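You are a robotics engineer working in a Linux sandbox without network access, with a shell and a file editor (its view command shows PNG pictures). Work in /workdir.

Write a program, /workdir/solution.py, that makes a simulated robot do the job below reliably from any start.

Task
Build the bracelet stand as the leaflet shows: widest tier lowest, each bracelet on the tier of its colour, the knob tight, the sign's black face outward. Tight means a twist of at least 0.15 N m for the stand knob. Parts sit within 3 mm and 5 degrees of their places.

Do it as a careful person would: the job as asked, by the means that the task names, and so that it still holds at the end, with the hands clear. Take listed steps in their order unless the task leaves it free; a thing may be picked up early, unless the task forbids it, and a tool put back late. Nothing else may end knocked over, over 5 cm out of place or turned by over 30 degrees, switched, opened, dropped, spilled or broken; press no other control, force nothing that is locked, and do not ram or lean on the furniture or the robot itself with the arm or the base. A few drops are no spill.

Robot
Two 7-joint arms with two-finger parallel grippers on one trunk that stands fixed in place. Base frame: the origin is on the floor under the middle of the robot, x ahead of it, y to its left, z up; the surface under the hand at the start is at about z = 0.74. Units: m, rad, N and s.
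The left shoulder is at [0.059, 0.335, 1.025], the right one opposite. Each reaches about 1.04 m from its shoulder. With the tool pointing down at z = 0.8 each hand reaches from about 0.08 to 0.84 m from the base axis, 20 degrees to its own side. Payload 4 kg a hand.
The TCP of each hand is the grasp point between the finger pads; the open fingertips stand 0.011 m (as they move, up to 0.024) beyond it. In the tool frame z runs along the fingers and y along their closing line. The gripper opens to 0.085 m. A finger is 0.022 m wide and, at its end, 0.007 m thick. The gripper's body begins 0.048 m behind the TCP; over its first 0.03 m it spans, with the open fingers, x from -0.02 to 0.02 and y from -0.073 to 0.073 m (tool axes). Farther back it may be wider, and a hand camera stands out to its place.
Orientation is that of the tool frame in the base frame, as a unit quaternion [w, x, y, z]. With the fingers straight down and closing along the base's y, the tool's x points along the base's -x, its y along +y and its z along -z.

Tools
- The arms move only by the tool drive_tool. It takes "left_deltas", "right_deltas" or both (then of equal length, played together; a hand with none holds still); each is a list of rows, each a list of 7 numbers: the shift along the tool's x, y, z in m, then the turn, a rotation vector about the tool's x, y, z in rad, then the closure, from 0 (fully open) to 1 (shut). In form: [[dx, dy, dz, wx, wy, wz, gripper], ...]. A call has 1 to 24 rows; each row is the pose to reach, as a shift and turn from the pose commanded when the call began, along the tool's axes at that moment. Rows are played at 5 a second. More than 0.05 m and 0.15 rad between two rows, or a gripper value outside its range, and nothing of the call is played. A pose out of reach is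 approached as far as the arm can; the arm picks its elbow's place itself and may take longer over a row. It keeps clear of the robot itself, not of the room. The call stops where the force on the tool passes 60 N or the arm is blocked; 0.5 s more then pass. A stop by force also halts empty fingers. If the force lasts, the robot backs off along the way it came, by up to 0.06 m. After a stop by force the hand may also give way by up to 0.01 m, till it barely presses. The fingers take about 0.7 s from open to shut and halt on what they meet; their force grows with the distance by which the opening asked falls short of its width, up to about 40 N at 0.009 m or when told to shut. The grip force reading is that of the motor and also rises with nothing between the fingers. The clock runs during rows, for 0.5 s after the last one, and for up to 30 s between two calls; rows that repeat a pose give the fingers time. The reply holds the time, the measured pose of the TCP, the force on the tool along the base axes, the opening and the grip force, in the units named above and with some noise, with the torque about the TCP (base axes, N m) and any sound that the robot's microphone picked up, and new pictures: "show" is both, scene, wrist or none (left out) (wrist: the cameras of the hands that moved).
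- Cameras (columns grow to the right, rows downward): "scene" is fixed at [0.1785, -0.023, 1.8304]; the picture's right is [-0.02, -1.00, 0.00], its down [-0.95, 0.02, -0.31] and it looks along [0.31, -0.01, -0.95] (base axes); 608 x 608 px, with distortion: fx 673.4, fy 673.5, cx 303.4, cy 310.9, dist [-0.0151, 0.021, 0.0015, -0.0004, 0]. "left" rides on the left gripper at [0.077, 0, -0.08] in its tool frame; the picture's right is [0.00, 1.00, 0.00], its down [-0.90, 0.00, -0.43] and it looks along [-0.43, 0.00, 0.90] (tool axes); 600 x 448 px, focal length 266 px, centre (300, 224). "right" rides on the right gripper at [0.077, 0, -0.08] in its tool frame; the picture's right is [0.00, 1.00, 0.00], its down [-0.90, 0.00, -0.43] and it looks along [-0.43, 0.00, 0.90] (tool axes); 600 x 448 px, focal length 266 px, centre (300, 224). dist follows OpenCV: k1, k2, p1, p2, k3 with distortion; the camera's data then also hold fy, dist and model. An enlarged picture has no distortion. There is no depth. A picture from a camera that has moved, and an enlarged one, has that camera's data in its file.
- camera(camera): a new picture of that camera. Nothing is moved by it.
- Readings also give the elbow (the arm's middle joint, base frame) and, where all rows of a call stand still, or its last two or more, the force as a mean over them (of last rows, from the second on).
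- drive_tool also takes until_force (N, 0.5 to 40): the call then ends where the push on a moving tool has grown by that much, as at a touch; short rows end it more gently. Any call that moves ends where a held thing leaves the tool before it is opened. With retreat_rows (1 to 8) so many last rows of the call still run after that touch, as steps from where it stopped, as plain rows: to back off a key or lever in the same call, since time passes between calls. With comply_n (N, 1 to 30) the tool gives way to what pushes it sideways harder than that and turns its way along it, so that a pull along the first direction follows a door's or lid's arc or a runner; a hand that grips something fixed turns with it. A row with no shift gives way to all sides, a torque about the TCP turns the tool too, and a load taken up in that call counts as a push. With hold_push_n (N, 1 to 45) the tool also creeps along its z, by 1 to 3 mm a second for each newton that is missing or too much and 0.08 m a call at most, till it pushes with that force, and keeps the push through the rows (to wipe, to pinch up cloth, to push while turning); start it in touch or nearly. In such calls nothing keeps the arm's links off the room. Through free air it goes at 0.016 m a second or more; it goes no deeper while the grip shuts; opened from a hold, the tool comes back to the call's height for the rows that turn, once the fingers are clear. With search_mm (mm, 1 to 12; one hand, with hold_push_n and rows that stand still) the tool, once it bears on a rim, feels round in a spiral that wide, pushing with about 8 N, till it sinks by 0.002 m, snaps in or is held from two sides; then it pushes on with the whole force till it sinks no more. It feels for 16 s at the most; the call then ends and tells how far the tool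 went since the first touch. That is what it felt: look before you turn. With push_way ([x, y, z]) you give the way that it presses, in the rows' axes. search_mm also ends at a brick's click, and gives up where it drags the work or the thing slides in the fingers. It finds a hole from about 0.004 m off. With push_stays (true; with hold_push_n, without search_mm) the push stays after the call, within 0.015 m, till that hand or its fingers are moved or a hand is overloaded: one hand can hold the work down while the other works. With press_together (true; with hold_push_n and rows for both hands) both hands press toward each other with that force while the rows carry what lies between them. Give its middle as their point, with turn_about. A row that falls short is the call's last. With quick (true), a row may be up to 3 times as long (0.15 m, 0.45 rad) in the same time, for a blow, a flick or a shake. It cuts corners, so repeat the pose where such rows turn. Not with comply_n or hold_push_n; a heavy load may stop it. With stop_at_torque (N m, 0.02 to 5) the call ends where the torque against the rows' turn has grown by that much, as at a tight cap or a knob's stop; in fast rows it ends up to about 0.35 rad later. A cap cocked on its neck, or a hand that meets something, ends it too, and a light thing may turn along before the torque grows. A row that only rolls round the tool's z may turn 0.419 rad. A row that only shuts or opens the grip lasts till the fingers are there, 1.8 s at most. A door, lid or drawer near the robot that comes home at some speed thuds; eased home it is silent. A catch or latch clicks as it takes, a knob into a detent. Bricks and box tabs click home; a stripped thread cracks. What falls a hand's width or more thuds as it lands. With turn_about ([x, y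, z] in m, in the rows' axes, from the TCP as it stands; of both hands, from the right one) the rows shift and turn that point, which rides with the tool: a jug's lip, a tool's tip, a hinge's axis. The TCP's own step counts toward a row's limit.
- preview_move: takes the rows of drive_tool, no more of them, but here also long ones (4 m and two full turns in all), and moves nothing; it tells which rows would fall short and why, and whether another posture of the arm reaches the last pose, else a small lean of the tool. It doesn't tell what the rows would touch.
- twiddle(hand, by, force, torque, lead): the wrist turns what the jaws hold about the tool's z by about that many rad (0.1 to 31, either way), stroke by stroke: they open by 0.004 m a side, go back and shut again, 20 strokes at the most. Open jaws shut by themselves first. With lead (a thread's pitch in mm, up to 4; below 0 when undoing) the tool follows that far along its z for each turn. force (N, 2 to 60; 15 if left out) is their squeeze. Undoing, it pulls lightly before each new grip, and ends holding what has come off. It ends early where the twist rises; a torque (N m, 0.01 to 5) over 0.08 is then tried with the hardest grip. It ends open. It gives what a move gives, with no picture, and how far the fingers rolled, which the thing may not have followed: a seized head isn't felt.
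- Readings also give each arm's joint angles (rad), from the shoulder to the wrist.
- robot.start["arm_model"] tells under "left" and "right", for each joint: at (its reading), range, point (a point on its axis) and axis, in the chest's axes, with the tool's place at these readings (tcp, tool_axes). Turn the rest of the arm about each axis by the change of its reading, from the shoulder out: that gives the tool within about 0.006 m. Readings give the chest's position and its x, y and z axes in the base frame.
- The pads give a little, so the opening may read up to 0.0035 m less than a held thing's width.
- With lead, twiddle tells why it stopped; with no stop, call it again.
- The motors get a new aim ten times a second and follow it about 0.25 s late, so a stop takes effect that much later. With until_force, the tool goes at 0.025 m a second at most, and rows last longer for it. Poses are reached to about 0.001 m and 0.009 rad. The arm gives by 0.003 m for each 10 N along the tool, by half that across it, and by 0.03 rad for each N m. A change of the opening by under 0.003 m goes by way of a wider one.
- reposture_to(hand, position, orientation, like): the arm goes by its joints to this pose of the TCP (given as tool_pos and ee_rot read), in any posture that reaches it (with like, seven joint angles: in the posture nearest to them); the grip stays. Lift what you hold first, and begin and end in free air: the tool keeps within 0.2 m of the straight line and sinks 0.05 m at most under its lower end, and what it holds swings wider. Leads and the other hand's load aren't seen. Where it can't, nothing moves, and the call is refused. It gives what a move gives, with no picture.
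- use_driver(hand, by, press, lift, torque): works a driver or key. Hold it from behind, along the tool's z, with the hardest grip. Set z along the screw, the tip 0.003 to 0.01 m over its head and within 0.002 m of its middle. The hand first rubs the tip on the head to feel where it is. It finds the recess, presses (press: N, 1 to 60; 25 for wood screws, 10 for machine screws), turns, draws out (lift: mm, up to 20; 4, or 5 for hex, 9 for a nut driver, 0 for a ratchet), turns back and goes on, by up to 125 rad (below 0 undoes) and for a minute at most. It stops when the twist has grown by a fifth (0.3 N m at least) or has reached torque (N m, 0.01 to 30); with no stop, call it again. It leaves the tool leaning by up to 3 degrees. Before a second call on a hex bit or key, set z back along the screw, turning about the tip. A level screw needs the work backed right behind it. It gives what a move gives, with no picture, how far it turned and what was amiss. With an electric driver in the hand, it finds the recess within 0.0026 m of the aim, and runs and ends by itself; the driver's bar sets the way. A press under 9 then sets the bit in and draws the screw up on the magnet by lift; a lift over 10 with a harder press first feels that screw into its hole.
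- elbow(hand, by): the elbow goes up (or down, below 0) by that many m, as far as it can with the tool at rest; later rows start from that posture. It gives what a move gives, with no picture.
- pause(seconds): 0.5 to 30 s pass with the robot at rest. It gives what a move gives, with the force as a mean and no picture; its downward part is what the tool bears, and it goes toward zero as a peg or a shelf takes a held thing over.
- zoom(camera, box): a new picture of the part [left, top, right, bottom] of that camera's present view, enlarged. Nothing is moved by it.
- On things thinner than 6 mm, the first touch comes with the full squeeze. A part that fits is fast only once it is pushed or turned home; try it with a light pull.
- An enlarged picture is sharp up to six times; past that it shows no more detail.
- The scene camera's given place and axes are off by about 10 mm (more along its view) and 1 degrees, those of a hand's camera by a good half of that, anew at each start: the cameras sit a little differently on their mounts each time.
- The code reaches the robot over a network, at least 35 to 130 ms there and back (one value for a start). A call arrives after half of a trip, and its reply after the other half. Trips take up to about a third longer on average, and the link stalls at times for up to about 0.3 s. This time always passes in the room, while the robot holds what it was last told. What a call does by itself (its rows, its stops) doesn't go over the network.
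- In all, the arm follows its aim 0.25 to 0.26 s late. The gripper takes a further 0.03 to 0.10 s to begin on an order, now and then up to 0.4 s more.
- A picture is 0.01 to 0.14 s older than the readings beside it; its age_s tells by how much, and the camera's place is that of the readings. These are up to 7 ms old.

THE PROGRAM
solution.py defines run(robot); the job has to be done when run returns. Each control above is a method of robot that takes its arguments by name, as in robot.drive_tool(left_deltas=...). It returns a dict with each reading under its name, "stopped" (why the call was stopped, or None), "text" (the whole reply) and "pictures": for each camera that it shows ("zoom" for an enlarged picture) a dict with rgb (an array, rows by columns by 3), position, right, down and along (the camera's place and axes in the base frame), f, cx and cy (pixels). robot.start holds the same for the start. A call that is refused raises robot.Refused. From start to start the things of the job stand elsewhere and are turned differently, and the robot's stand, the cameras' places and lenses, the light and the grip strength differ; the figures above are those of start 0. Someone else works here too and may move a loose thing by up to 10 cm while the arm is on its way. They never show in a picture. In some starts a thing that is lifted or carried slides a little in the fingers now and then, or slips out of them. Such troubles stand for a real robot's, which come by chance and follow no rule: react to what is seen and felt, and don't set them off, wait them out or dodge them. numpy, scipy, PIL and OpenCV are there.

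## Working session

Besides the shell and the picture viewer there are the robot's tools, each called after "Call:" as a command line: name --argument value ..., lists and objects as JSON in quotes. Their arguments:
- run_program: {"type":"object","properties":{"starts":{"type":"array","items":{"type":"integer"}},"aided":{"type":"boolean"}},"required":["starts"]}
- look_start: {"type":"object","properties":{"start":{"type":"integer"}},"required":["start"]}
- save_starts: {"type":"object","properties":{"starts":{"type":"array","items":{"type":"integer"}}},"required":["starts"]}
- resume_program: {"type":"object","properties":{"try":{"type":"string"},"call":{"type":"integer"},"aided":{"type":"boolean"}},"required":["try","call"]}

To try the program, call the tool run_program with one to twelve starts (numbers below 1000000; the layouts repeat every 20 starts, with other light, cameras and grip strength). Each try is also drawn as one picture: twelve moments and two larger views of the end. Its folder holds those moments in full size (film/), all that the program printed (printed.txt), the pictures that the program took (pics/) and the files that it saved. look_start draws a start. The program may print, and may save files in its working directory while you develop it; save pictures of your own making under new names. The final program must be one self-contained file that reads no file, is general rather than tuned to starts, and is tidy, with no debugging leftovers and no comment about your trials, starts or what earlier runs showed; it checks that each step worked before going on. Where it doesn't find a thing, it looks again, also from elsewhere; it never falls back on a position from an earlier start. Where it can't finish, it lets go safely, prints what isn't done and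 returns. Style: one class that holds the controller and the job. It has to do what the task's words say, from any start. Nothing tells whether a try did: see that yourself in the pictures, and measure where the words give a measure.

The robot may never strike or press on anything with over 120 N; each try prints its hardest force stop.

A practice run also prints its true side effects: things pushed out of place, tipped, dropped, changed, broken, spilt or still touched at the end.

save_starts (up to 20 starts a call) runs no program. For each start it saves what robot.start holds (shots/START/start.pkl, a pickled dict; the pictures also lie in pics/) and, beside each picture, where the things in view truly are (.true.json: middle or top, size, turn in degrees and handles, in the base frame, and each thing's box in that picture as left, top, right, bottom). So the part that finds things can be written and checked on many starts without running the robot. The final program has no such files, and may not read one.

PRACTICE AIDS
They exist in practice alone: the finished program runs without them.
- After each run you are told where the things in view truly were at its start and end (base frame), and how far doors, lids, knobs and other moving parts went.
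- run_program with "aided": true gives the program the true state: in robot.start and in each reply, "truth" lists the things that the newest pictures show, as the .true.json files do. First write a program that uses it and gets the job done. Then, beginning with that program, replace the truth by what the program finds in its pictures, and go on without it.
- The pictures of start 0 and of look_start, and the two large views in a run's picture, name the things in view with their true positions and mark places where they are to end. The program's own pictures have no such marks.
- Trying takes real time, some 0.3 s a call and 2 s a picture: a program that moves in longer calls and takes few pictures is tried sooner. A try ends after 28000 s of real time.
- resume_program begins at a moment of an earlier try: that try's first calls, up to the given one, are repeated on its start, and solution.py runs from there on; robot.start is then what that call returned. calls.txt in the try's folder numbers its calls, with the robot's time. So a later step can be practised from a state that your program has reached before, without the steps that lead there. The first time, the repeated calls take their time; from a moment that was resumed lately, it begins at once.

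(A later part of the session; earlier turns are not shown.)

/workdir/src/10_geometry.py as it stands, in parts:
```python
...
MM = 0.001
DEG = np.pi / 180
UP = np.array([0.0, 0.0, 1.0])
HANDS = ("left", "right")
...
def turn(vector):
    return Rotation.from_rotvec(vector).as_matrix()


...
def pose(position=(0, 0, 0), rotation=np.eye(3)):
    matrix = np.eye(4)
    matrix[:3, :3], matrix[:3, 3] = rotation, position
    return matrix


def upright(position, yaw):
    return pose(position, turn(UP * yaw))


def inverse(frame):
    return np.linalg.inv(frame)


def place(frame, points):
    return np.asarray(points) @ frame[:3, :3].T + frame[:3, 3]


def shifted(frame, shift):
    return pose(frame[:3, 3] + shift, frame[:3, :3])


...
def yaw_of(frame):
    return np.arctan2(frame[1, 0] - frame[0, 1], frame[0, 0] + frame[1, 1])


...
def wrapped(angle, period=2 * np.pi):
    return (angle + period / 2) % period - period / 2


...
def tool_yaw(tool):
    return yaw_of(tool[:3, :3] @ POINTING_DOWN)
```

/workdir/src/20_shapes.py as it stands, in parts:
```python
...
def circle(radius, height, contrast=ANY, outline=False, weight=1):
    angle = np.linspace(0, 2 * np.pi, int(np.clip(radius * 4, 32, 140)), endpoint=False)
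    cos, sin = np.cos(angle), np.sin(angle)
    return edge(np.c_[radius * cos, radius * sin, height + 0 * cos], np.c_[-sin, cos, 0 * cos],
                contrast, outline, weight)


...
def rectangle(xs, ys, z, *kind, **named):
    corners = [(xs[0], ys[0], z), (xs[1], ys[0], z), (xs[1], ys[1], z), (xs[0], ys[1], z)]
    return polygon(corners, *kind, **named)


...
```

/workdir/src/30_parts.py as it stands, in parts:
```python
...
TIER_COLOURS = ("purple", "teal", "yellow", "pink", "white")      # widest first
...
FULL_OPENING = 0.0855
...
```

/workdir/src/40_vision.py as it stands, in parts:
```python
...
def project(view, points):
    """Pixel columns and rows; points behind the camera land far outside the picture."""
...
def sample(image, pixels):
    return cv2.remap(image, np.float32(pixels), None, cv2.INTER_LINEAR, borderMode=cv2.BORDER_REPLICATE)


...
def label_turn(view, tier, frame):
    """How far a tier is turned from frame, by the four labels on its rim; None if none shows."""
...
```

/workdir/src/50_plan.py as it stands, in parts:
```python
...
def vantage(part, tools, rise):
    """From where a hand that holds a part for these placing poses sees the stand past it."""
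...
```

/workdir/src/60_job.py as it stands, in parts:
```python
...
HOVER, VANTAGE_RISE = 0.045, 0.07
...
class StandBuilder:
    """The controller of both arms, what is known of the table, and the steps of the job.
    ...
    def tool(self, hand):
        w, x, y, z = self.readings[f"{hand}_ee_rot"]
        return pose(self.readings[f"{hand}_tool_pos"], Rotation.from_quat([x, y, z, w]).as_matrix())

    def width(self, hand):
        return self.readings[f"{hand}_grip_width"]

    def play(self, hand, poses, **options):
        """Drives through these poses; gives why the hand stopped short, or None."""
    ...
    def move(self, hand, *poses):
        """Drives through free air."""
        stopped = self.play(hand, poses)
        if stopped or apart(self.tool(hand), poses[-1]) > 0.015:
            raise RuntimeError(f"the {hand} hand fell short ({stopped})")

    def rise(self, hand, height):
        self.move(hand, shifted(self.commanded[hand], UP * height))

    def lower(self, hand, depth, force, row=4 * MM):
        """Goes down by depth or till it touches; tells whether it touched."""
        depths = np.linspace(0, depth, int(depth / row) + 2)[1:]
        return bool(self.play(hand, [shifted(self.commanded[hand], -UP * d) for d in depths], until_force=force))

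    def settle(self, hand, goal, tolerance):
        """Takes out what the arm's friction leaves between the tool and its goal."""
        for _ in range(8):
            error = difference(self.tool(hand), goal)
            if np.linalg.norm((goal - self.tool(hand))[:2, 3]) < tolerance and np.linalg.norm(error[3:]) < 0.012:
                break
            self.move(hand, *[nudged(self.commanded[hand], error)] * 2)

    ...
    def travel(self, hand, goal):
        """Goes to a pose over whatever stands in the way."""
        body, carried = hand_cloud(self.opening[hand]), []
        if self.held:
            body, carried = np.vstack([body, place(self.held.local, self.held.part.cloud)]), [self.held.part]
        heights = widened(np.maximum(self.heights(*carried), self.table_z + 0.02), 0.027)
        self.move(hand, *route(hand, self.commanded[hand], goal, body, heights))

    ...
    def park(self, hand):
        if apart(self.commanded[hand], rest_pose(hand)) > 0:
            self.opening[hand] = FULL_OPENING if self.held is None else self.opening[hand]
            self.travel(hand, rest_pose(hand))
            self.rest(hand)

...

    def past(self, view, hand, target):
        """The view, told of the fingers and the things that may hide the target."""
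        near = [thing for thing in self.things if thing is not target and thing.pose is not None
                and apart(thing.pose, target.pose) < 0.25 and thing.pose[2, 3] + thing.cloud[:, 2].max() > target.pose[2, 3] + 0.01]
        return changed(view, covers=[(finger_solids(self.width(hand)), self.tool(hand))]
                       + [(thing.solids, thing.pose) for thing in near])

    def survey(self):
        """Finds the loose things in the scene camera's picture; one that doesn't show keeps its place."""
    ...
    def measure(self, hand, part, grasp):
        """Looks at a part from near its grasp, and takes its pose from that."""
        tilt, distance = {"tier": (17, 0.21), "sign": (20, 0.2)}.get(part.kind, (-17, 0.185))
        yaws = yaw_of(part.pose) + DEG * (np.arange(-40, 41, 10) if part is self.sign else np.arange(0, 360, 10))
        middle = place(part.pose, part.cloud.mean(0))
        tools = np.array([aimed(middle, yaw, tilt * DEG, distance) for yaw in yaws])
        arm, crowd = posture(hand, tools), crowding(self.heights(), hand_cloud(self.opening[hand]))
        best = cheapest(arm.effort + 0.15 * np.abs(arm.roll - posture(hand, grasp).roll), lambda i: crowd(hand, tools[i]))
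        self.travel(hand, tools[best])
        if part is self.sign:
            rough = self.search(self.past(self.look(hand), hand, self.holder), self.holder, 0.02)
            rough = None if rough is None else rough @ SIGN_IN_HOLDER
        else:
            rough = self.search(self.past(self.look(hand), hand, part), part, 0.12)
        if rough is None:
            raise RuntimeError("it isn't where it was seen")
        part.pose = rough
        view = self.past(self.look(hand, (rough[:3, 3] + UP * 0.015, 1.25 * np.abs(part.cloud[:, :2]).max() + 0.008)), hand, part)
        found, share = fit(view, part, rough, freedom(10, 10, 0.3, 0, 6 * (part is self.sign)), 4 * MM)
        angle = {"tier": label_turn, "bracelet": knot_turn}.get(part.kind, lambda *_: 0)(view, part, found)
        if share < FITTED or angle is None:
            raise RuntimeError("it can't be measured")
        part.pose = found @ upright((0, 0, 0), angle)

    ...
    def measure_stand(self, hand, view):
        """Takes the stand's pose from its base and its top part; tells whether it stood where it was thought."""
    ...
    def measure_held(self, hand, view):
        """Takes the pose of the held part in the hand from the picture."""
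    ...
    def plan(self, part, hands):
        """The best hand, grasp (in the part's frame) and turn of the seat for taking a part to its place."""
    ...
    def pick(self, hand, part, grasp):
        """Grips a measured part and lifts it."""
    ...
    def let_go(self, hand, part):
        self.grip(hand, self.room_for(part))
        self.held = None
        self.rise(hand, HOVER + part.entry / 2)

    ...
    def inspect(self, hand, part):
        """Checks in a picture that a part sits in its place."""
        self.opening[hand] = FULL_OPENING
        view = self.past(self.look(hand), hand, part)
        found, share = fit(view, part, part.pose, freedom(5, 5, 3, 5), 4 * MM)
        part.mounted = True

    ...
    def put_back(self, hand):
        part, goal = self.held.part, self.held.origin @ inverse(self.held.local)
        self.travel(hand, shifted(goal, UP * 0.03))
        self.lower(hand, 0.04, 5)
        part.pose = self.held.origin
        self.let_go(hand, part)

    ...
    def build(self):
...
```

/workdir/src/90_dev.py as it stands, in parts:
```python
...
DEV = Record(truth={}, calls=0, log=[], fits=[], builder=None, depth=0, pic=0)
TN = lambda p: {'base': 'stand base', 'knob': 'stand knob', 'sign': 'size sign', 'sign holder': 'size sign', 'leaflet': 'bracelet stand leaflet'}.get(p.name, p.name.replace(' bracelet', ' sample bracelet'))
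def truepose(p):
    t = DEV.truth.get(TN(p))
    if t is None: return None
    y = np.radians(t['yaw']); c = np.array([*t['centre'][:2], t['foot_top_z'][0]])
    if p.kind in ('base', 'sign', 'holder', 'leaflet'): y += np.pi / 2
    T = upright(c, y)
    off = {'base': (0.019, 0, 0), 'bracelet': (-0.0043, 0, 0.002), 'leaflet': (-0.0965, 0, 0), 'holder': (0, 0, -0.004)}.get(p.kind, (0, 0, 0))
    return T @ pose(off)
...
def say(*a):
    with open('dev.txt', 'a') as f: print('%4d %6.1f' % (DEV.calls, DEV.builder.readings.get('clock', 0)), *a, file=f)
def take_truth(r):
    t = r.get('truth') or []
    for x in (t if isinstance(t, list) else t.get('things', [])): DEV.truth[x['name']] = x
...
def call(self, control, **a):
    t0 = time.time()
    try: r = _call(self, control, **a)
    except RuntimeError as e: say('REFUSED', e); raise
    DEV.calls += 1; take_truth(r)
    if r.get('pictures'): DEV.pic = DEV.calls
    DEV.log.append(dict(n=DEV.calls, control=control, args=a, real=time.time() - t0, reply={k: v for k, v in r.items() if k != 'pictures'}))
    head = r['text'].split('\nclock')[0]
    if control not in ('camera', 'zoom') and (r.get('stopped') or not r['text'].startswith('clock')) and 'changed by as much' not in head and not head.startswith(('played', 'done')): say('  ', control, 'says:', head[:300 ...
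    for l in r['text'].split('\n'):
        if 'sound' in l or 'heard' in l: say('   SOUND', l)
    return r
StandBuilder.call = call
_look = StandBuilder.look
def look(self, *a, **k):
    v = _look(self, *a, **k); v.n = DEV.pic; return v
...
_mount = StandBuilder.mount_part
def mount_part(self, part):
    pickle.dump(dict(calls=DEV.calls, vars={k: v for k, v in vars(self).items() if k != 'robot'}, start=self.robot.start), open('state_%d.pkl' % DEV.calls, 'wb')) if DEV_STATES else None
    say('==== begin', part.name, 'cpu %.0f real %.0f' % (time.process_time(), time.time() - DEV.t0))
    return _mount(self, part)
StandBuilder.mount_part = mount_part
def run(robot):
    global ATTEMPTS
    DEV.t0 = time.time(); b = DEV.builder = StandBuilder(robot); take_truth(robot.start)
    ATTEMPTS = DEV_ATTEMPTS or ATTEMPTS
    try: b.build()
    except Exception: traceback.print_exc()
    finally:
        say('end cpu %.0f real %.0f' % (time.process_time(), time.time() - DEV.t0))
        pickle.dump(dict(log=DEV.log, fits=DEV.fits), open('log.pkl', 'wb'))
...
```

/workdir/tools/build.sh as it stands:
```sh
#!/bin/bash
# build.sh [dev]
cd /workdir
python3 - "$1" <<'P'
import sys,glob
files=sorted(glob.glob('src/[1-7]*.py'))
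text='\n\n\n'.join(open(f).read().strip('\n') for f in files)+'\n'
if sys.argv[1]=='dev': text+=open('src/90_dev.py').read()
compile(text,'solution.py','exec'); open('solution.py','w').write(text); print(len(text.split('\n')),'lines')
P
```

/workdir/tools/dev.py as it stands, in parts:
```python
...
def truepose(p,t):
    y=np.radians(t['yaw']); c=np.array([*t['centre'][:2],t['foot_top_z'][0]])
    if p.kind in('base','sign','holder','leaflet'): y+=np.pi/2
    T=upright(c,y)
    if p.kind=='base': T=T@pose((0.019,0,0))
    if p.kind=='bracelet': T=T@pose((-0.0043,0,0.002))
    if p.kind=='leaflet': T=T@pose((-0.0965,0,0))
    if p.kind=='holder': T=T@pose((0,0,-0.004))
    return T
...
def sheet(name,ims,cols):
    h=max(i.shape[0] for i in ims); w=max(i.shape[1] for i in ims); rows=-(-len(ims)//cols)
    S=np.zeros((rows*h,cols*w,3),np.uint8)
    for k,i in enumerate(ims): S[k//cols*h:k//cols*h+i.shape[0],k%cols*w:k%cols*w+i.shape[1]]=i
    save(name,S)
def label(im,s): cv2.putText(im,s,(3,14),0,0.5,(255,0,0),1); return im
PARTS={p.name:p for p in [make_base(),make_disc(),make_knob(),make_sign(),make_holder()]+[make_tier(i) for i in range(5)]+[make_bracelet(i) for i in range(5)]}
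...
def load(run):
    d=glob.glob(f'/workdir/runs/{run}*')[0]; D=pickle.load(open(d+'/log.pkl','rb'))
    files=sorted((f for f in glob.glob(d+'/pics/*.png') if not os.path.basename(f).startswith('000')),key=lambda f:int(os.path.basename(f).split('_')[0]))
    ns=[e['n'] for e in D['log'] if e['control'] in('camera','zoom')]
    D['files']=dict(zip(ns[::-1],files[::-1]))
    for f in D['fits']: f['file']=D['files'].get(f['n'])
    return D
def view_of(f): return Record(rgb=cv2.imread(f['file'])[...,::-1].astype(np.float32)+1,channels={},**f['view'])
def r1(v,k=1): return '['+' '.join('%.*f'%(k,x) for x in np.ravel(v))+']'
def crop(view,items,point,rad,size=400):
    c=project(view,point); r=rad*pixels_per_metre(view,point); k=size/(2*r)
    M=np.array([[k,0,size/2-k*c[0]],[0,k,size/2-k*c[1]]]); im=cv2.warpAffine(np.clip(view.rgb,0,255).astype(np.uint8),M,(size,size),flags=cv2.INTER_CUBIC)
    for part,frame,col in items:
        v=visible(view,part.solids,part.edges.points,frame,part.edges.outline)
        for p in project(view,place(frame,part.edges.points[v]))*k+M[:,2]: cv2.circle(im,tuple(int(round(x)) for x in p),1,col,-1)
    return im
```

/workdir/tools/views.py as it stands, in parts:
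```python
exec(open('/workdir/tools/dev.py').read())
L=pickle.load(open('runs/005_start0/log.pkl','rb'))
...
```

View /tmp/a.png

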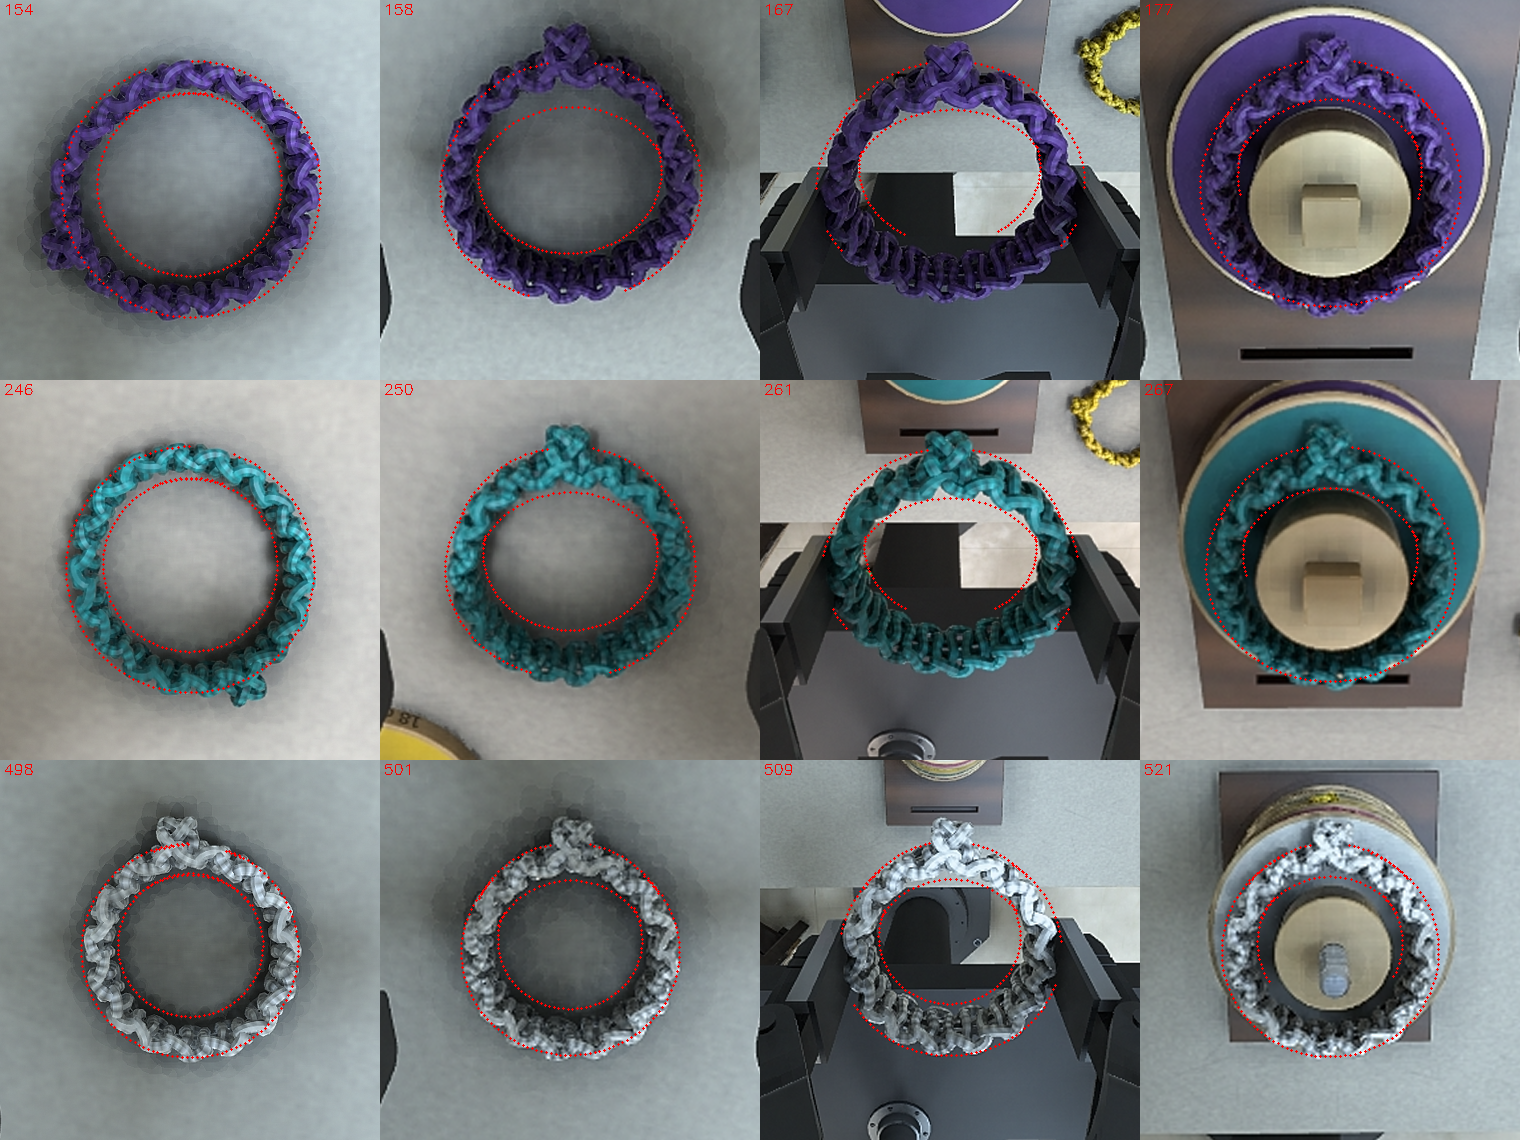

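```bash
cd /workdir && python3 - <<'E'
exec(open('/workdir/tools/dev.py').read())
D=load('008'); ims=[]
for f in D['fits']:
    if f['n'] in(154,246,308,370,431,498):
        v=view_of(f); t=f['t']; T=upright((*t['centre'][:2],0.7495),np.radians(t['yaw']))
        g=np.mgrid[-52:52:0.2,-52:52:0.2].transpose(1,2,0)*MM
        pts=place(T,np.dstack([g[...,1],-g[...,0],0*g[...,0]]))
        im=np.clip(sample(v.rgb,project(v,pts))*1.3,0,255).astype(np.uint8)
        sx,sy=t['size'][:2]; cv2.rectangle(im,(int(260-sx*2500),int(260-sy*2500)),(int(260+sx*2500),int(260+sy*2500)),(255,0,0),1)
        lv=TIER_COLOURS.index(f['part'].split()[0]); r=31.8-1.6*lv
        for rr in (r,r+8): cv2.circle(im,(int(260-3*5),260),int(rr*5),(255,255,0),1)
        e=place(inverse(T),v.camera[:3,3]); ims.append(label(im,f"{f['n']} eye {r1(e*1e3,0)}"))
sheet('/tmp/a.png',ims,3)
E
```

```text
(no output)
```

View /tmp/a.png

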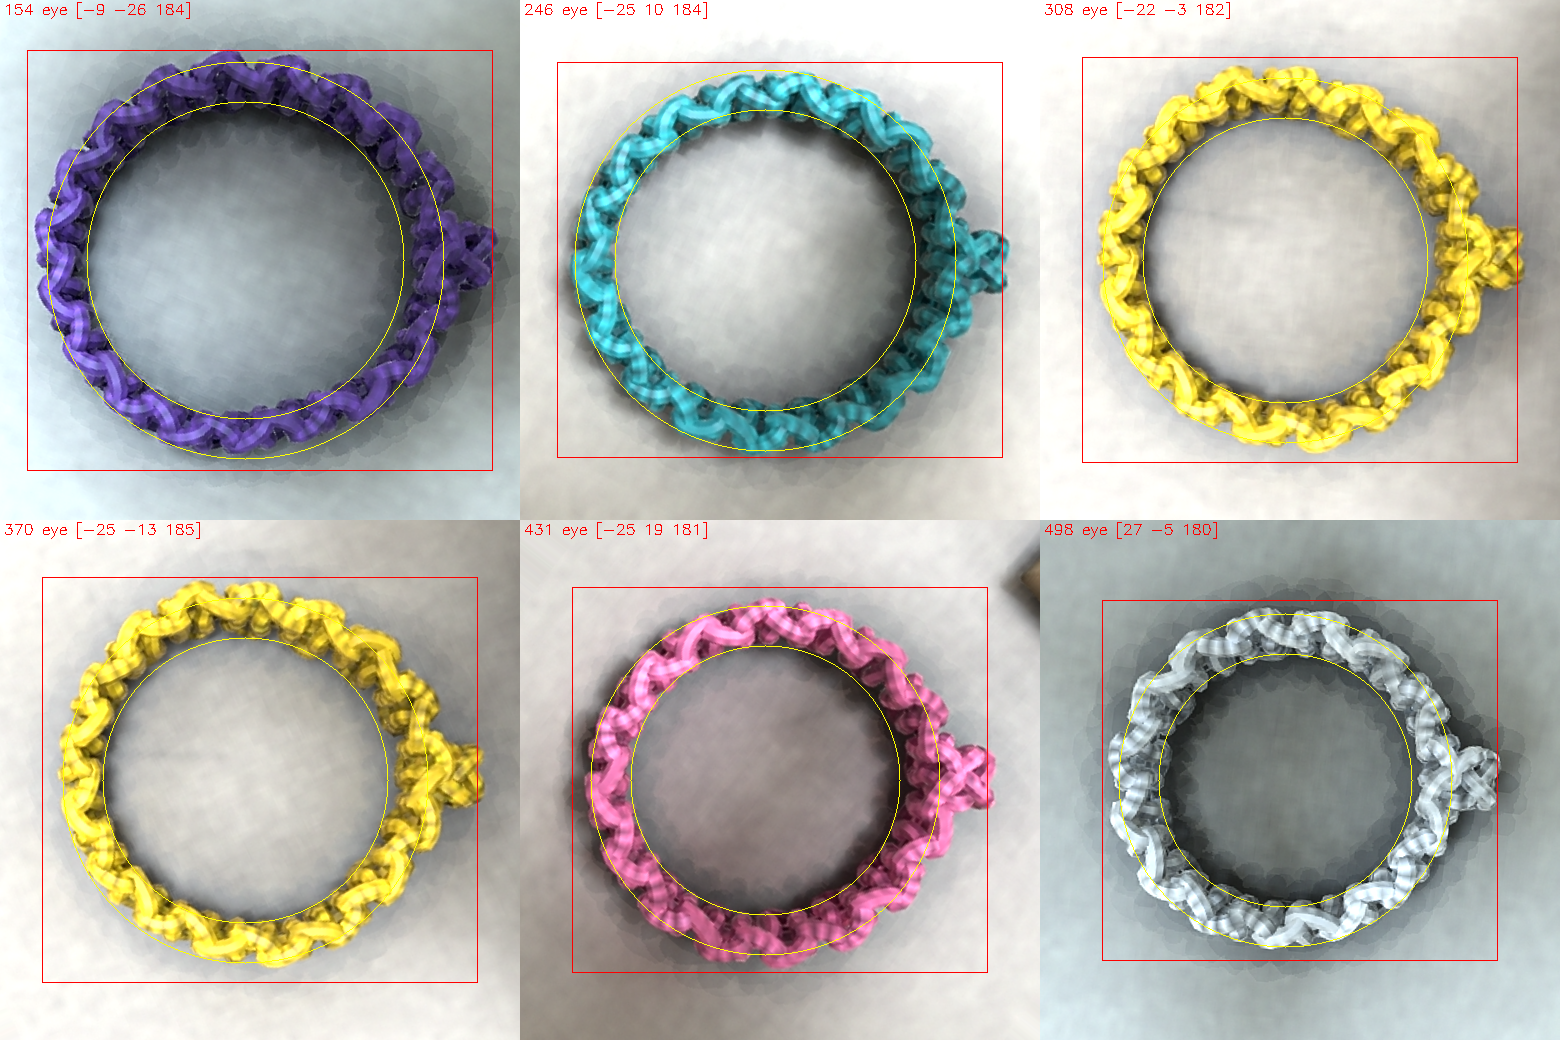

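```bash
cd /workdir && sed -i 's/-0.0043, 0, 0.002/-0.0022, 0, 0.002/' src/90_dev.py && sed -i 's/-0.0043,0,0.002/-0.0022,0,0.002/' tools/dev.py && python3 - <<'E'
exec(open('/workdir/tools/dev.py').read())
D=load('008'); ims=[]
for f in D['fits']:
    if f['pivot'] is not None and f['n'] in(74,200,291,413,473,542,571,132):
        v=view_of(f); p=PARTS[f['part']]
        s=''
        if p.kind=='tier':
            a=label_turn(v,p,f['found']); s='label %s true %.1f'%(None if a is None else round(np.degrees(a),1),np.degrees(wrapped(yaw_of(f['truth'])-yaw_of(f['found']),np.pi/2)))
        ims.append(label(crop(v,[(p,f['found'],(255,0,0))] if p.kind!='tier' else [],f['found'][:3,3]+UP*0.012,0.055 if p.kind!='knob' else 0.03,380),str(f['n'])+' '+s))
sheet('/tmp/a.png',ims,4)
E
```

```text
(no output)
```

View /tmp/a.png

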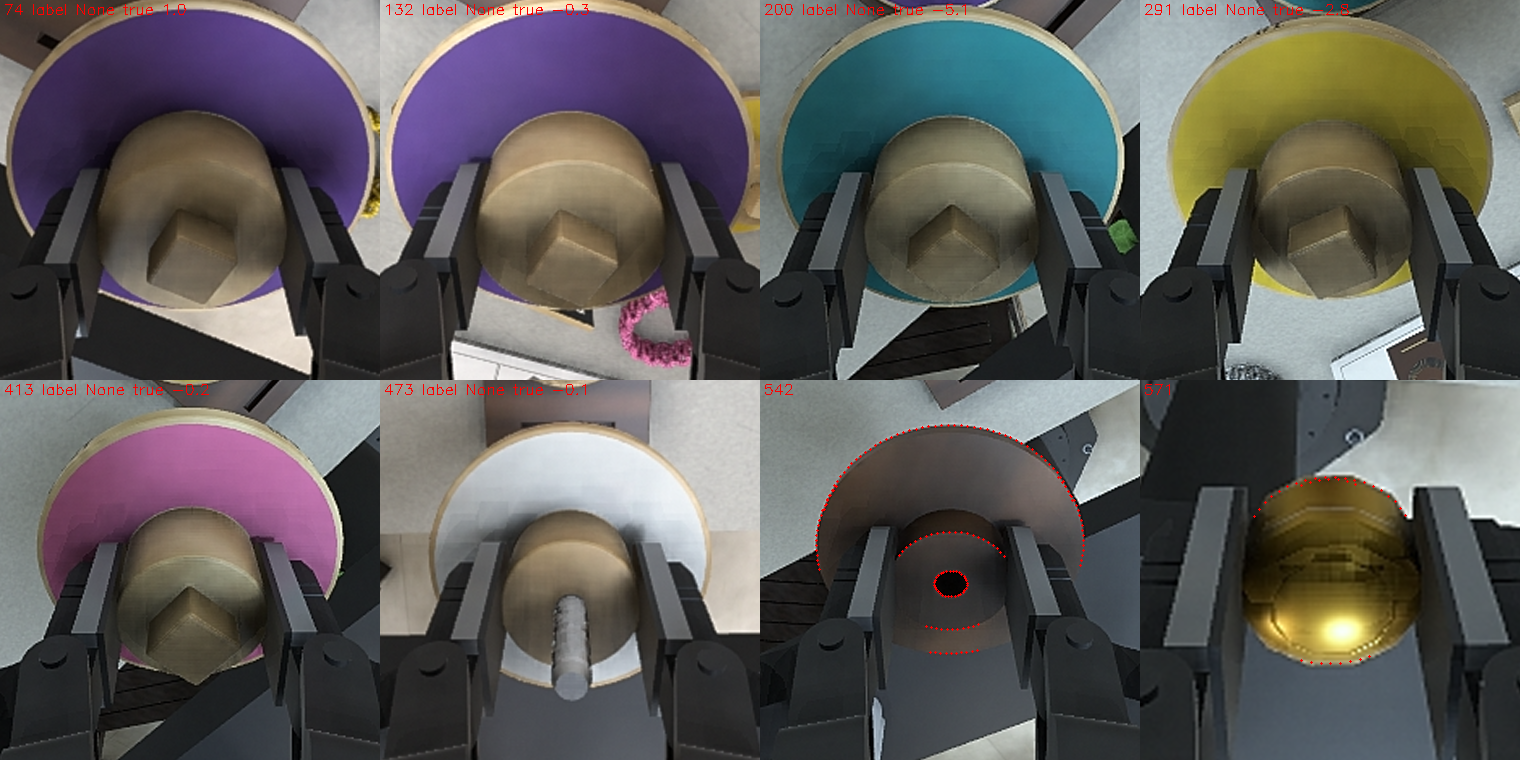

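```bash
cd /workdir && sed -n 1,16p runs/008_start0/calls.txt | cut -c1-120; grep -n -E '^[0-9]+ (14[0-9]|15[0-3]|97[0-9]|98[0-9])\.' runs/008_start0/calls.txt | cut -d: -f2 | tr '\n' ';'; ls runs/008_start0 | tr '\n' ' '; awk '{print $4}' runs/008_start0/calls.txt | sort | uniq -c
```

```text
1 1.4 s drive_tool
2 5.6 s reposture_to
3 6.3 s drive_tool
4 9.5 s reposture_to
5 10.5 s pause
6 10.6 s camera
7 19.4 s drive_tool
8 20.5 s pause
9 20.6 s camera
10 24.1 s drive_tool
11 25.2 s pause
12 25.2 s camera
13 29.0 s drive_tool
14 30.1 s pause
15 30.1 s camera
16 33.9 s drive_tool
70 140.1 s drive_tool;71 140.9 s drive_tool;72 144.8 s drive_tool;73 145.8 s pause;74 145.9 s camera;75 147.7 s drive_tool;76 148.6 s drive_tool;77 149.6 s drive_tool;78 150.6 s drive_tool;79 152.1 s drive_tool;80 153.0 s drive_tool;568 970.2 s drive_tool;569 974.2 s drive_tool;570 975.2 s pause;571 975.3 s camera;572 977.7 s drive_tool;573 978.7 s drive_tool;574 979.6 s drive_tool;575 980.6 s drive_tool;576 981.6 s drive_tool;577 982.5 s drive_tool;578 983.5 s drive_tool;579 984.5 s drive_tool;580 985.5 s drive_tool;581 987.3 s drive_tool;calls.txt dev.txt film film.png log.pkl pics printed.txt solution.py state_112.pkl state_146.pkl state_180.pkl state_238.pkl state_270.pkl state_300.pkl state_362.pkl state_394.pkl state_423.pkl state_453.pkl state_490.pkl state_523.pkl state_552.pkl state_56.pkl state_588.pkl state_597.pkl      96 camera
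    365 drive_tool
    110 pause
     20 reposture_to
      1 twiddle
     14 zoom
```

```bash
cd /workdir && python3 - <<'E'
s=open('src/90_dev.py').read()
s=s[:s.index('def run(robot):')]+'''class Proxy:
    def __init__(s, robot, start): s._r, s.start = robot, start
    def __getattr__(s, k): return getattr(s._r, k)
def restore(robot, path):
    S = pickle.load(open(path, 'rb')); b = StandBuilder(Proxy(robot, S['start'])); V = S['vars']
    for k in ('commanded', 'opening', 'mount', 'table_z', 'doubt', 'clutter', 'readings'): setattr(b, k, V[k])
    old = {t.name: t for t in V['things']}
    for t in b.things:
        if t.name in old: t.pose, t.mounted = old[t.name].pose, old[t.name].mounted
    DEV.calls = S['calls']; b.prepare = lambda: None; b.steps = Steps(b.steps)
    return b
class Steps(list): pass
def truth_now(b, *parts):
    b.call('camera', camera='scene')
    say('   truth', *['%s %s yaw %s tilt %s;' % (p.name, DEV.truth[TN(p)]['centre'], DEV.truth[TN(p)]['yaw'], DEV.truth[TN(p)]['tilt']) for p in parts])
def extra(r): return ' | '.join(l for l in r['text'].split('\\n') if not l.startswith(('left_', 'right_', 'chest', 'clock', 'left joints', 'right joints')))
def run(robot):
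    global ATTEMPTS
    DEV.t0 = time.time(); b = DEV.builder = restore(robot, DEV_RESUME) if DEV_RESUME else StandBuilder(robot); take_truth(robot.start)
    ATTEMPTS = DEV_ATTEMPTS or ATTEMPTS
    try: experiment(b)
    except Exception: traceback.print_exc()
    finally:
        say('end cpu %.0f real %.0f' % (time.process_time(), time.time() - DEV.t0))
        pickle.dump(dict(log=DEV.log, fits=DEV.fits), open('log.pkl', 'wb'))
def experiment(b): b.build()
DEV_ATTEMPTS, DEV_STATES, DEV_RESUME = 3, True, None
'''
s=s.replace("b.prepare = lambda: None; b.steps = Steps(b.steps)","b.prepare = lambda: None").replace("class Steps(list): pass\n","")
s=s.replace("""    head = r['text'].split('\\nclock')[0]
    if control not in ('camera', 'zoom') and (r.get('stopped') or not r['text'].startswith('clock')) and 'changed by as much' not in head and not head.startswith(('played', 'done')): say('  ', control, 'says:', head[:300].replace('\\n', ' | '))
    for l in r['text'].split('\\n'):
        if 'sound' in l or 'heard' in l: say('   SOUND', l)
""","""    more = extra(r)
    if control not in ('camera', 'zoom') and more and not ('changed by as much' in more and '|' not in more): say('  ', control, 'says:', more[:300])
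""")
s=s.replace("def mount_part(self, part):\n","def mount_part(self, part):\n    if part.mounted: return\n")
open('src/90_dev.py','w').write(s)
s=open('tools/build.sh').read()
s=s.replace('python3 - "$1"','python3 - "$1" "$2"').replace("compile(","if sys.argv[2]: text+=open(sys.argv[2]).read()\ncompile(")
open('tools/build.sh','w').write(s)
E
mkdir -p exp; cat > exp/tier.py <<'E'
DEV_RESUME='/workdir/runs/008_start0/state_56.pkl'
def experiment(b):
    part=b.tiers[0]; b.survey(); hand,grasp,_=b.plan(part,HANDS); b.measure(hand,part,part.pose@grasp)
    _,grasp,st=b.plan(part,[hand]); b.pick(hand,part,grasp)
    def rep(tag,goal):
        t=b.tool(hand); say(tag,'off',r1((t-goal)[:3,3]*1e3),'yaw %.1f'%np.degrees(wrapped(tool_yaw(t)-tool_yaw(goal))),'F',r1(b.readings[hand+'_force']),'T',r1(b.readings[hand+'_ft_torque'],2))
        return t[2,3]-goal[2,3]
    for dx,dy,yaw in ((0,0,0),(0,0,-2.5),(0,0,5),(0,0,-5),(1.5,0,0),(0,2.5,0),(2,-2,3),(-3.5,0,0)):
        say('---- trial',dx,dy,yaw)
        seat=part.seat@st
        b.travel(hand,vantage(part,b.base.pose@seat@inverse(b.held.local),VANTAGE_RISE))
        view=b.look(hand); b.measure_held(hand,view); b.measure_stand(hand,view)
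        goal=b.base.pose@seat@inverse(b.held.local)
        aim=shifted(b.base.pose@seat@upright((0,0,0),yaw*DEG)@inverse(b.held.local),np.array([dx,dy,0])*MM)
        near=shifted(aim,UP*(part.entry+5*MM)); b.move(hand,shifted(near,UP*0.02),near); b.settle(hand,near,0.7*MM)
        b.lower(hand,0.02,5,2.5*MM)
        if rep('lowered',goal)>3*MM:
            b.play(hand,[b.commanded[hand]]*6,hold_push_n=12)
            if rep('pushed',goal)>3*MM:
                for a in (7,-14):
                    c=b.commanded[hand]
                    b.play(hand,[pose(c[:3,3],turn(UP*x*DEG)@c[:3,:3]) for x in np.linspace(0,a,abs(a)+1)[1:]],hold_push_n=12,stop_at_torque=0.15)
                    if rep('swept %d'%a,goal)<6*MM: break
                else:
                    b.play(hand,[b.commanded[hand]]*3,hold_push_n=12,search_mm=5); rep('searched',goal)
                b.play(hand,[b.commanded[hand]]*4,hold_push_n=12); rep('pushed home',goal)
        truth_now(b,b.base,part)
        b.rise(hand,0.025)
E
tools/build.sh dev exp/tier.py
```

```text
1388 lines
```

Call:
resume_program --try "008_start0" --call 56 --aided true

```text
start 0: the program ran to its end; ended at 267 s after 112 calls; force stops 0; side effects: sample tier20 is still touched; picture: runs/009_start0/film.png
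truly, at the start (base frame, m): stand base middle [0.456, -0.063, 0.757], turned -90.0 degrees; purple tier middle [0.427, 0.258, 0.761], turned -149.0 degrees; purple sample bracelet middle [0.59, -0.344, 0.749], turned 104.0 degrees; teal tier middle [0.523, -0.196, 0.761], turned -87.0 degrees; teal sample bracelet middle [0.409, 0.106, 0.749], turned -145.0 degrees; yellow tier middle [0.548, 0.1, 0.761], turned -74.0 degrees; yellow sample bracelet middle [0.399, -0.197, 0.749], turned 77.0 degrees; pink tier middle [0.392, -0.352, 0.761], turned -80.0 degrees; pink sample bracelet middle [0.677, 0.139, 0.749], turned -132.0 degrees; white tier middle [0.75, 0.271, 0.771], turned 135.0 degrees; white sample bracelet middle [0.808, -0.344, 0.749], turned 17.0 degrees; top disc middle [0.654, -0.228, 0.749], turned 97.0 degrees; size sign middle [0.658, 0.025, 0.77], turned -90.0 degrees; stand knob middle [0.606, -0.078, 0.75], turned 65.0 degrees; red buckle socket middle [0.621, -0.523, 0.746], turned -175.0 degrees
truly, at the end (base frame, m): stand base middle [0.456, -0.062, 0.757], turned -90.0 degrees; purple tier middle [0.477, -0.061, 0.803], turned 180.0 degrees; purple sample bracelet middle [0.59, -0.344, 0.749], turned 104.0 degrees; teal tier middle [0.523, -0.196, 0.761], turned -87.0 degrees; teal sample bracelet middle [0.409, 0.106, 0.749], turned -145.0 degrees; yellow tier middle [0.548, 0.1, 0.761], turned -74.0 degrees; yellow sample bracelet middle [0.399, -0.197, 0.749], turned 77.0 degrees; pink tier middle [0.392, -0.352, 0.761], turned -80.0 degrees; pink sample bracelet middle [0.677, 0.139, 0.749], turned -132.0 degrees; white tier middle [0.75, 0.271, 0.771], turned 135.0 degrees; white sample bracelet middle [0.808, -0.344, 0.749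], turned 17.0 degrees; top disc middle [0.654, -0.228, 0.749], turned 97.0 degrees; size sign middle [0.658, 0.025, 0.77], turned -90.0 degrees; stand knob middle [0.606, -0.078, 0.75], turned 65.0 degrees; bracelet stand leaflet middle [0.879, -0.035, 0.873], turned -82.0 degrees
```

```bash
cd /workdir && grep -v -e ' fit ' -e measure_held -e ' lower ' runs/009_start0/dev.txt | cut -c1-260 | awk '{$1=$1};1'; cat runs/009_start0/printed.txt | tail -5
```

```text
58 108.0 survey off: [] clutter 1679
58 108.0 plan purple tier: left yaw 80 lean 0 seat 0
63 121.5 measure purple tier err[0.7 1.1 -0.8] yaw-0.7 tilt 0/0
63 121.5 plan purple tier: left yaw 100 lean 0 seat 0
68 129.3 settle left [-0.7 -0.5 0.6] 0.47 deg
70 133.0 grip left [425.2 257.2 773.4] w47.5 F[0.5 0.1 2.1] gf 40
71 133.9 ---- trial 0 0 0
79 144.7 settle left [0.5 0.1 0.1] 0.19 deg
80 146.9 lowered off [0.4 -0.6 0.9] yaw -0.1 F [-1.3 -0.3 -0.2] T [-0.01 0.02 -0.03]
81 146.9 truth base [0.456, -0.063, 0.757] yaw -90.0 tilt 0; purple tier [0.475, -0.063, 0.785] yaw -179.0 tilt 0;
82 147.8 ---- trial 0 0 -2.5
89 156.5 settle left [0.2 -0.6 0.3] 0.11 deg
90 158.8 lowered off [0.3 0.1 0.4] yaw -2.2 F [2.1 1.7 1.2] T [0.02 -0.09 0.03]
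91 158.8 truth base [0.456, -0.063, 0.757] yaw -90.0 tilt 0; purple tier [0.475, -0.063, 0.785] yaw 178.0 tilt 0;
92 159.6 ---- trial 0 0 5
100 169.0 settle left [0.4 0.3 0.5] 0.66 deg
101 170.7 lowered off [0.7 -0.6 8.7] yaw 5.3 F [-0.2 1.2 -0.1] T [0.02 0.02 0.03]
102 172.4 pushed off [0.7 -0.8 8.5] yaw 5.2 F [-1.6 4.7 12.0] T [0.17 0.14 -0.03]
103 175.3 drive_tool says: stopped in row 7 (left hand): the torque grew by the amount asked; the commanded pose is now the measured one
103 175.3 swept 7 off [0.2 -0.4 8.8] yaw 10.8 F [0.6 1.4 1.0] T [-0.02 -0.01 0.01]
104 178.6 drive_tool says: stopped in row 14 (left hand): the torque grew by the amount asked; the commanded pose is now the measured one
104 178.6 swept -14 off [-0.1 0.0 0.3] yaw -1.0 F [0.0 -0.1 0.5] T [0.03 0.01 0.00]
105 180.0 pushed home off [-0.1 -0.1 0.2] yaw -1.0 F [-2.0 3.3 12.0] T [0.05 0.09 -0.02]
106 180.0 truth base [0.456, -0.063, 0.757] yaw -90.0 tilt 0; purple tier [0.475, -0.064, 0.785] yaw 180.0 tilt 0;
107 180.8 ---- trial 0 0 -5
111 186.4 settle left [0.4 0.4 -6.6] 0.12 deg
112 187.6 lowered off [0.1 0.5 7.9] yaw -5.0 F [-0.5 0.1 0.8] T [-0.03 0.01 -0.03]
113 189.4 pushed off [0.3 0.5 7.8] yaw -4.8 F [-3.7 1.8 9.9] T [0.10 0.09 0.08]
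114 191.2 drive_tool says: stopped in row 7 (left hand): the torque grew by the amount asked; the commanded pose is now the measured one
114 191.2 swept 7 off [0.6 0.7 -0.1] yaw -0.3 F [-0.6 -1.0 0.1] T [-0.01 -0.01 -0.01]
115 192.5 pushed home off [0.6 0.7 -0.1] yaw -0.3 F [-2.8 3.4 12.5] T [0.11 0.20 0.00]
116 192.5 truth base [0.456, -0.063, 0.757] yaw -90.0 tilt 0; purple tier [0.475, -0.063, 0.785] yaw -179.0 tilt 0;
117 193.4 ---- trial 1.5 0 0
123 200.7 settle left [-0.1 0.4 0.9] 0.32 deg
124 202.4 lowered off [1.4 -0.2 8.7] yaw 0.2 F [-0.6 0.0 0.2] T [0.01 0.01 0.01]
125 204.2 pushed off [1.3 -0.4 8.4] yaw -0.0 F [-4.3 4.5 12.0] T [0.14 0.27 -0.04]
126 206.1 swept 7 off [0.6 0.2 8.2] yaw 6.8 F [-4.1 4.4 10.6] T [0.16 0.26 -0.10]
127 209.1 drive_tool says: stopped in row 12 (left hand): the torque grew by the amount asked; the commanded pose is now the measured one
127 209.1 swept -14 off [-0.2 0.5 0.0] yaw -3.5 F [-1.0 0.1 0.1] T [0.00 0.00 0.07]
128 210.5 pushed home off [-0.1 0.4 -0.1] yaw -3.5 F [-3.4 3.1 11.4] T [0.08 0.14 0.01]
129 210.5 truth base [0.456, -0.063, 0.757] yaw -90.0 tilt 0; purple tier [0.475, -0.063, 0.785] yaw 178.0 tilt 0;
130 211.5 ---- trial 0 2.5 0
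136 218.7 settle left [0.3 -0.5 0.6] 0.31 deg
137 221.1 lowered off [0.0 0.6 0.4] yaw -0.3 F [0.8 -2.9 0.0] T [0.00 -0.04 -0.06]
138 221.1 truth base [0.456, -0.063, 0.757] yaw -90.0 tilt 0; purple tier [0.475, -0.062, 0.786] yaw -179.0 tilt 0;
139 222.0 ---- trial 2 -2 3
147 231.4 settle left [-0.1 0.6 0.5] 0.25 deg
148 233.0 lowered off [1.7 -1.4 9.7] yaw 3.0 F [-0.4 1.5 -0.1] T [0.08 0.01 0.00]
149 234.8 pushed off [1.9 -1.2 9.4] yaw 3.0 F [-3.0 5.0 13.3] T [0.21 0.23 -0.08]
150 237.1 swept 7 off [1.3 -0.5 9.0] yaw 9.6 F [-5.1 6.6 12.5] T [0.26 0.30 -0.12]
151 240.9 drive_tool says: stopped in row 14 (left hand): the torque grew by the amount asked; the commanded pose is now the measured one
151 240.9 swept -14 off [0.1 -0.5 7.6] yaw -3.5 F [-0.3 -0.5 0.2] T [0.04 -0.01 0.02]
152 246.5 drive_tool says: the left tool went since the first touch: [0.0, 0.0008, -0.0074] | stopped in row 3 (left hand): it sank and bears again, or is held from two sides; the commanded pose is now the measured one
152 246.5 searched off [0.1 0.2 0.2] yaw -2.8 F [-0.3 -0.2 1.9] T [-0.10 0.04 -0.02]
153 247.9 pushed home off [0.1 0.1 0.2] yaw -2.8 F [-2.8 3.5 12.0] T [0.00 0.15 0.00]
154 247.9 truth base [0.456, -0.062, 0.757] yaw -90.0 tilt 0; purple tier [0.475, -0.062, 0.785] yaw 179.0 tilt 0;
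155 248.8 ---- trial -3.5 0 0
161 256.2 settle left [-0.1 -0.3 -0.1] 0.25 deg
162 257.8 lowered off [-3.5 0.4 10.1] yaw -0.2 F [-0.5 -0.6 1.2] T [0.02 -0.03 -0.02]
163 259.5 pushed off [-3.4 0.1 10.0] yaw -0.1 F [-2.7 2.0 10.3] T [0.07 -0.01 0.02]
164 261.5 swept 7 off [-2.2 -1.4 9.8] yaw 7.0 F [-1.8 0.0 10.6] T [0.08 -0.03 0.01]
165 264.7 drive_tool says: stopped in row 12 (left hand): the torque grew by the amount asked; the commanded pose is now the measured one
165 264.7 swept -14 off [-0.2 0.3 -0.0] yaw -2.2 F [0.8 0.6 0.2] T [-0.06 -0.05 0.02]
166 266.1 pushed home off [-0.1 0.2 -0.0] yaw -2.2 F [-3.8 4.4 13.0] T [0.08 0.08 -0.01]
167 266.1 truth base [0.456, -0.062, 0.757] yaw -90.0 tilt 0; purple tier [0.475, -0.062, 0.785] yaw 180.0 tilt 0;
168 266.9 end cpu 21 real 271
```

```bash
cd /workdir
python3 - <<'E'
s=open('src/60_job.py').read()
s=s.replace('''    def past(self, view, hand, target):
        """The view, told of the fingers and the things that may hide the target."""
        near = [thing for thing in self.things if thing is not target and thing.pose is not None''','''    def past(self, view, hand, target, *also):
        """The view, told of the fingers and the things that may hide the target."""
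        near = [thing for thing in self.things if thing not in (target, *also) and thing.pose is not None''')
s=s.replace("self.past(self.look(hand), hand, self.holder), self.holder","self.past(self.look(hand), hand, self.holder, part), self.holder")
s=s.replace('''            if np.linalg.norm((goal - self.tool(hand))[:2, 3]) < tolerance and np.linalg.norm(error[3:]) < 0.012:''','''            off = (goal - self.tool(hand))[:3, 3]
            if np.hypot(*off[:2]) < tolerance and abs(off[2]) < 2 * MM and np.linalg.norm(error[3:]) < 0.012:''')
open('src/60_job.py','w').write(s)
E
cat > exp/knob.py <<'E'
DEV_RESUME='/workdir/runs/008_start0/state_552.pkl'
def experiment(b):
    part=b.knob; b.survey(); hand,grasp,_=b.plan(part,HANDS); b.measure(hand,part,part.pose@grasp)
    _,grasp,st=b.plan(part,[hand]); b.pick(hand,part,grasp)
    def rep(tag,goal):
        t=b.tool(hand); say(tag,'off',r1((t-goal)[:3,3]*1e3),'yaw %.1f'%np.degrees(wrapped(tool_yaw(t)-tool_yaw(goal))),'F',r1(b.readings[hand+'_force']),'T',r1(b.readings[hand+'_ft_torque'],2),'w',b.width(hand),'j7',b.readings[hand+'_joint angles'][-1])
        return t[2,3]-goal[2,3]
    seat=part.seat@st
    b.travel(hand,vantage(part,b.base.pose@seat@inverse(b.held.local),VANTAGE_RISE))
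    view=b.look(hand); b.measure_held(hand,view); b.measure_stand(hand,view)
    b.look(hand,(part.pose[:3,3]+UP*0.01,0.025)); b.look(hand,(b.disc.pose[:3,3]+UP*0.02,0.045))
    goal=b.base.pose@seat@inverse(b.held.local)
    near=shifted(goal,UP*(part.entry+5*MM)); b.move(hand,shifted(near,UP*0.02),near); b.settle(hand,near,0.5*MM)
    b.lower(hand,0.02,5,2.5*MM); rep('lowered',goal); truth_now(b,part,b.disc)
    b.play(hand,[b.commanded[hand]]*5,hold_push_n=8); rep('pushed',goal); truth_now(b,part)
    closure=1-b.opening[hand]/FULL_OPENING
    for k in range(4):
        b.call('drive_tool',**{hand+'_deltas':[[0,0,0,0,0,0.15*(i+1),closure] for i in range(5)]},hold_push_n=8); b.commanded[hand]=b.tool(hand); rep('turned',goal)
    truth_now(b,part)
    b.lower(hand,0.004,3,2*MM); rep('relaxed',goal)
    stopped=b.play(hand,[shifted(b.commanded[hand],UP*z*MM) for z in (1,2,3,4,5)],until_force=3); rep('pulled %s'%bool(stopped),goal); truth_now(b,part,b.disc)
    if stopped:
        for k in range(4):
            r=b.call('twiddle',hand=hand,by=31,lead=1.25,torque=0.25); b.commanded[hand]=b.tool(hand); rep('twiddled',goal); truth_now(b,part,b.base)
            if r['stopped']: break
        b.let_go(hand,part); b.inspect(hand,part)
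    else: b.put_back(hand)
    b.park(hand)
    say('#### sign')
    part=b.sign; b.survey(); hand,grasp,_=b.plan(part,HANDS); b.measure(hand,part,part.pose@grasp)
    _,grasp,st=b.plan(part,[hand]); b.pick(hand,part,grasp); b.look(hand); truth_now(b,part)
    seat=part.seat
    b.travel(hand,vantage(part,b.base.pose@seat@inverse(b.held.local),VANTAGE_RISE))
    view=b.look(hand)
    try: b.measure_held(hand,view)
    except RuntimeError: pass
    b.measure_stand(hand,view)
    goal=b.base.pose@seat@inverse(b.held.local)
    for dx,dy in ((0,0),(1,0),(-2,0),(0,1.5),(0,-3),(0,0)):
        say('---- trial',dx,dy)
        near=shifted(goal,np.array([dx,dy,0])*MM+UP*(part.entry+5*MM)); b.move(hand,shifted(near,UP*0.02),near); b.settle(hand,near,0.5*MM)
        if dx==dy==0: b.look(hand)
        b.lower(hand,0.025,5,2.5*MM)
        if rep('lowered',goal)>3*MM:
            way=(b.tool(hand)[:3,:3].T@-UP).tolist()
            b.play(hand,[b.commanded[hand]]*3,hold_push_n=10,search_mm=4,push_way=way); rep('searched',goal)
        truth_now(b,part,b.base)
    b.let_go(hand,part); b.inspect(hand,part); b.park(hand)
E
tools/build.sh dev exp/knob.py
```

```text
1409 lines
```

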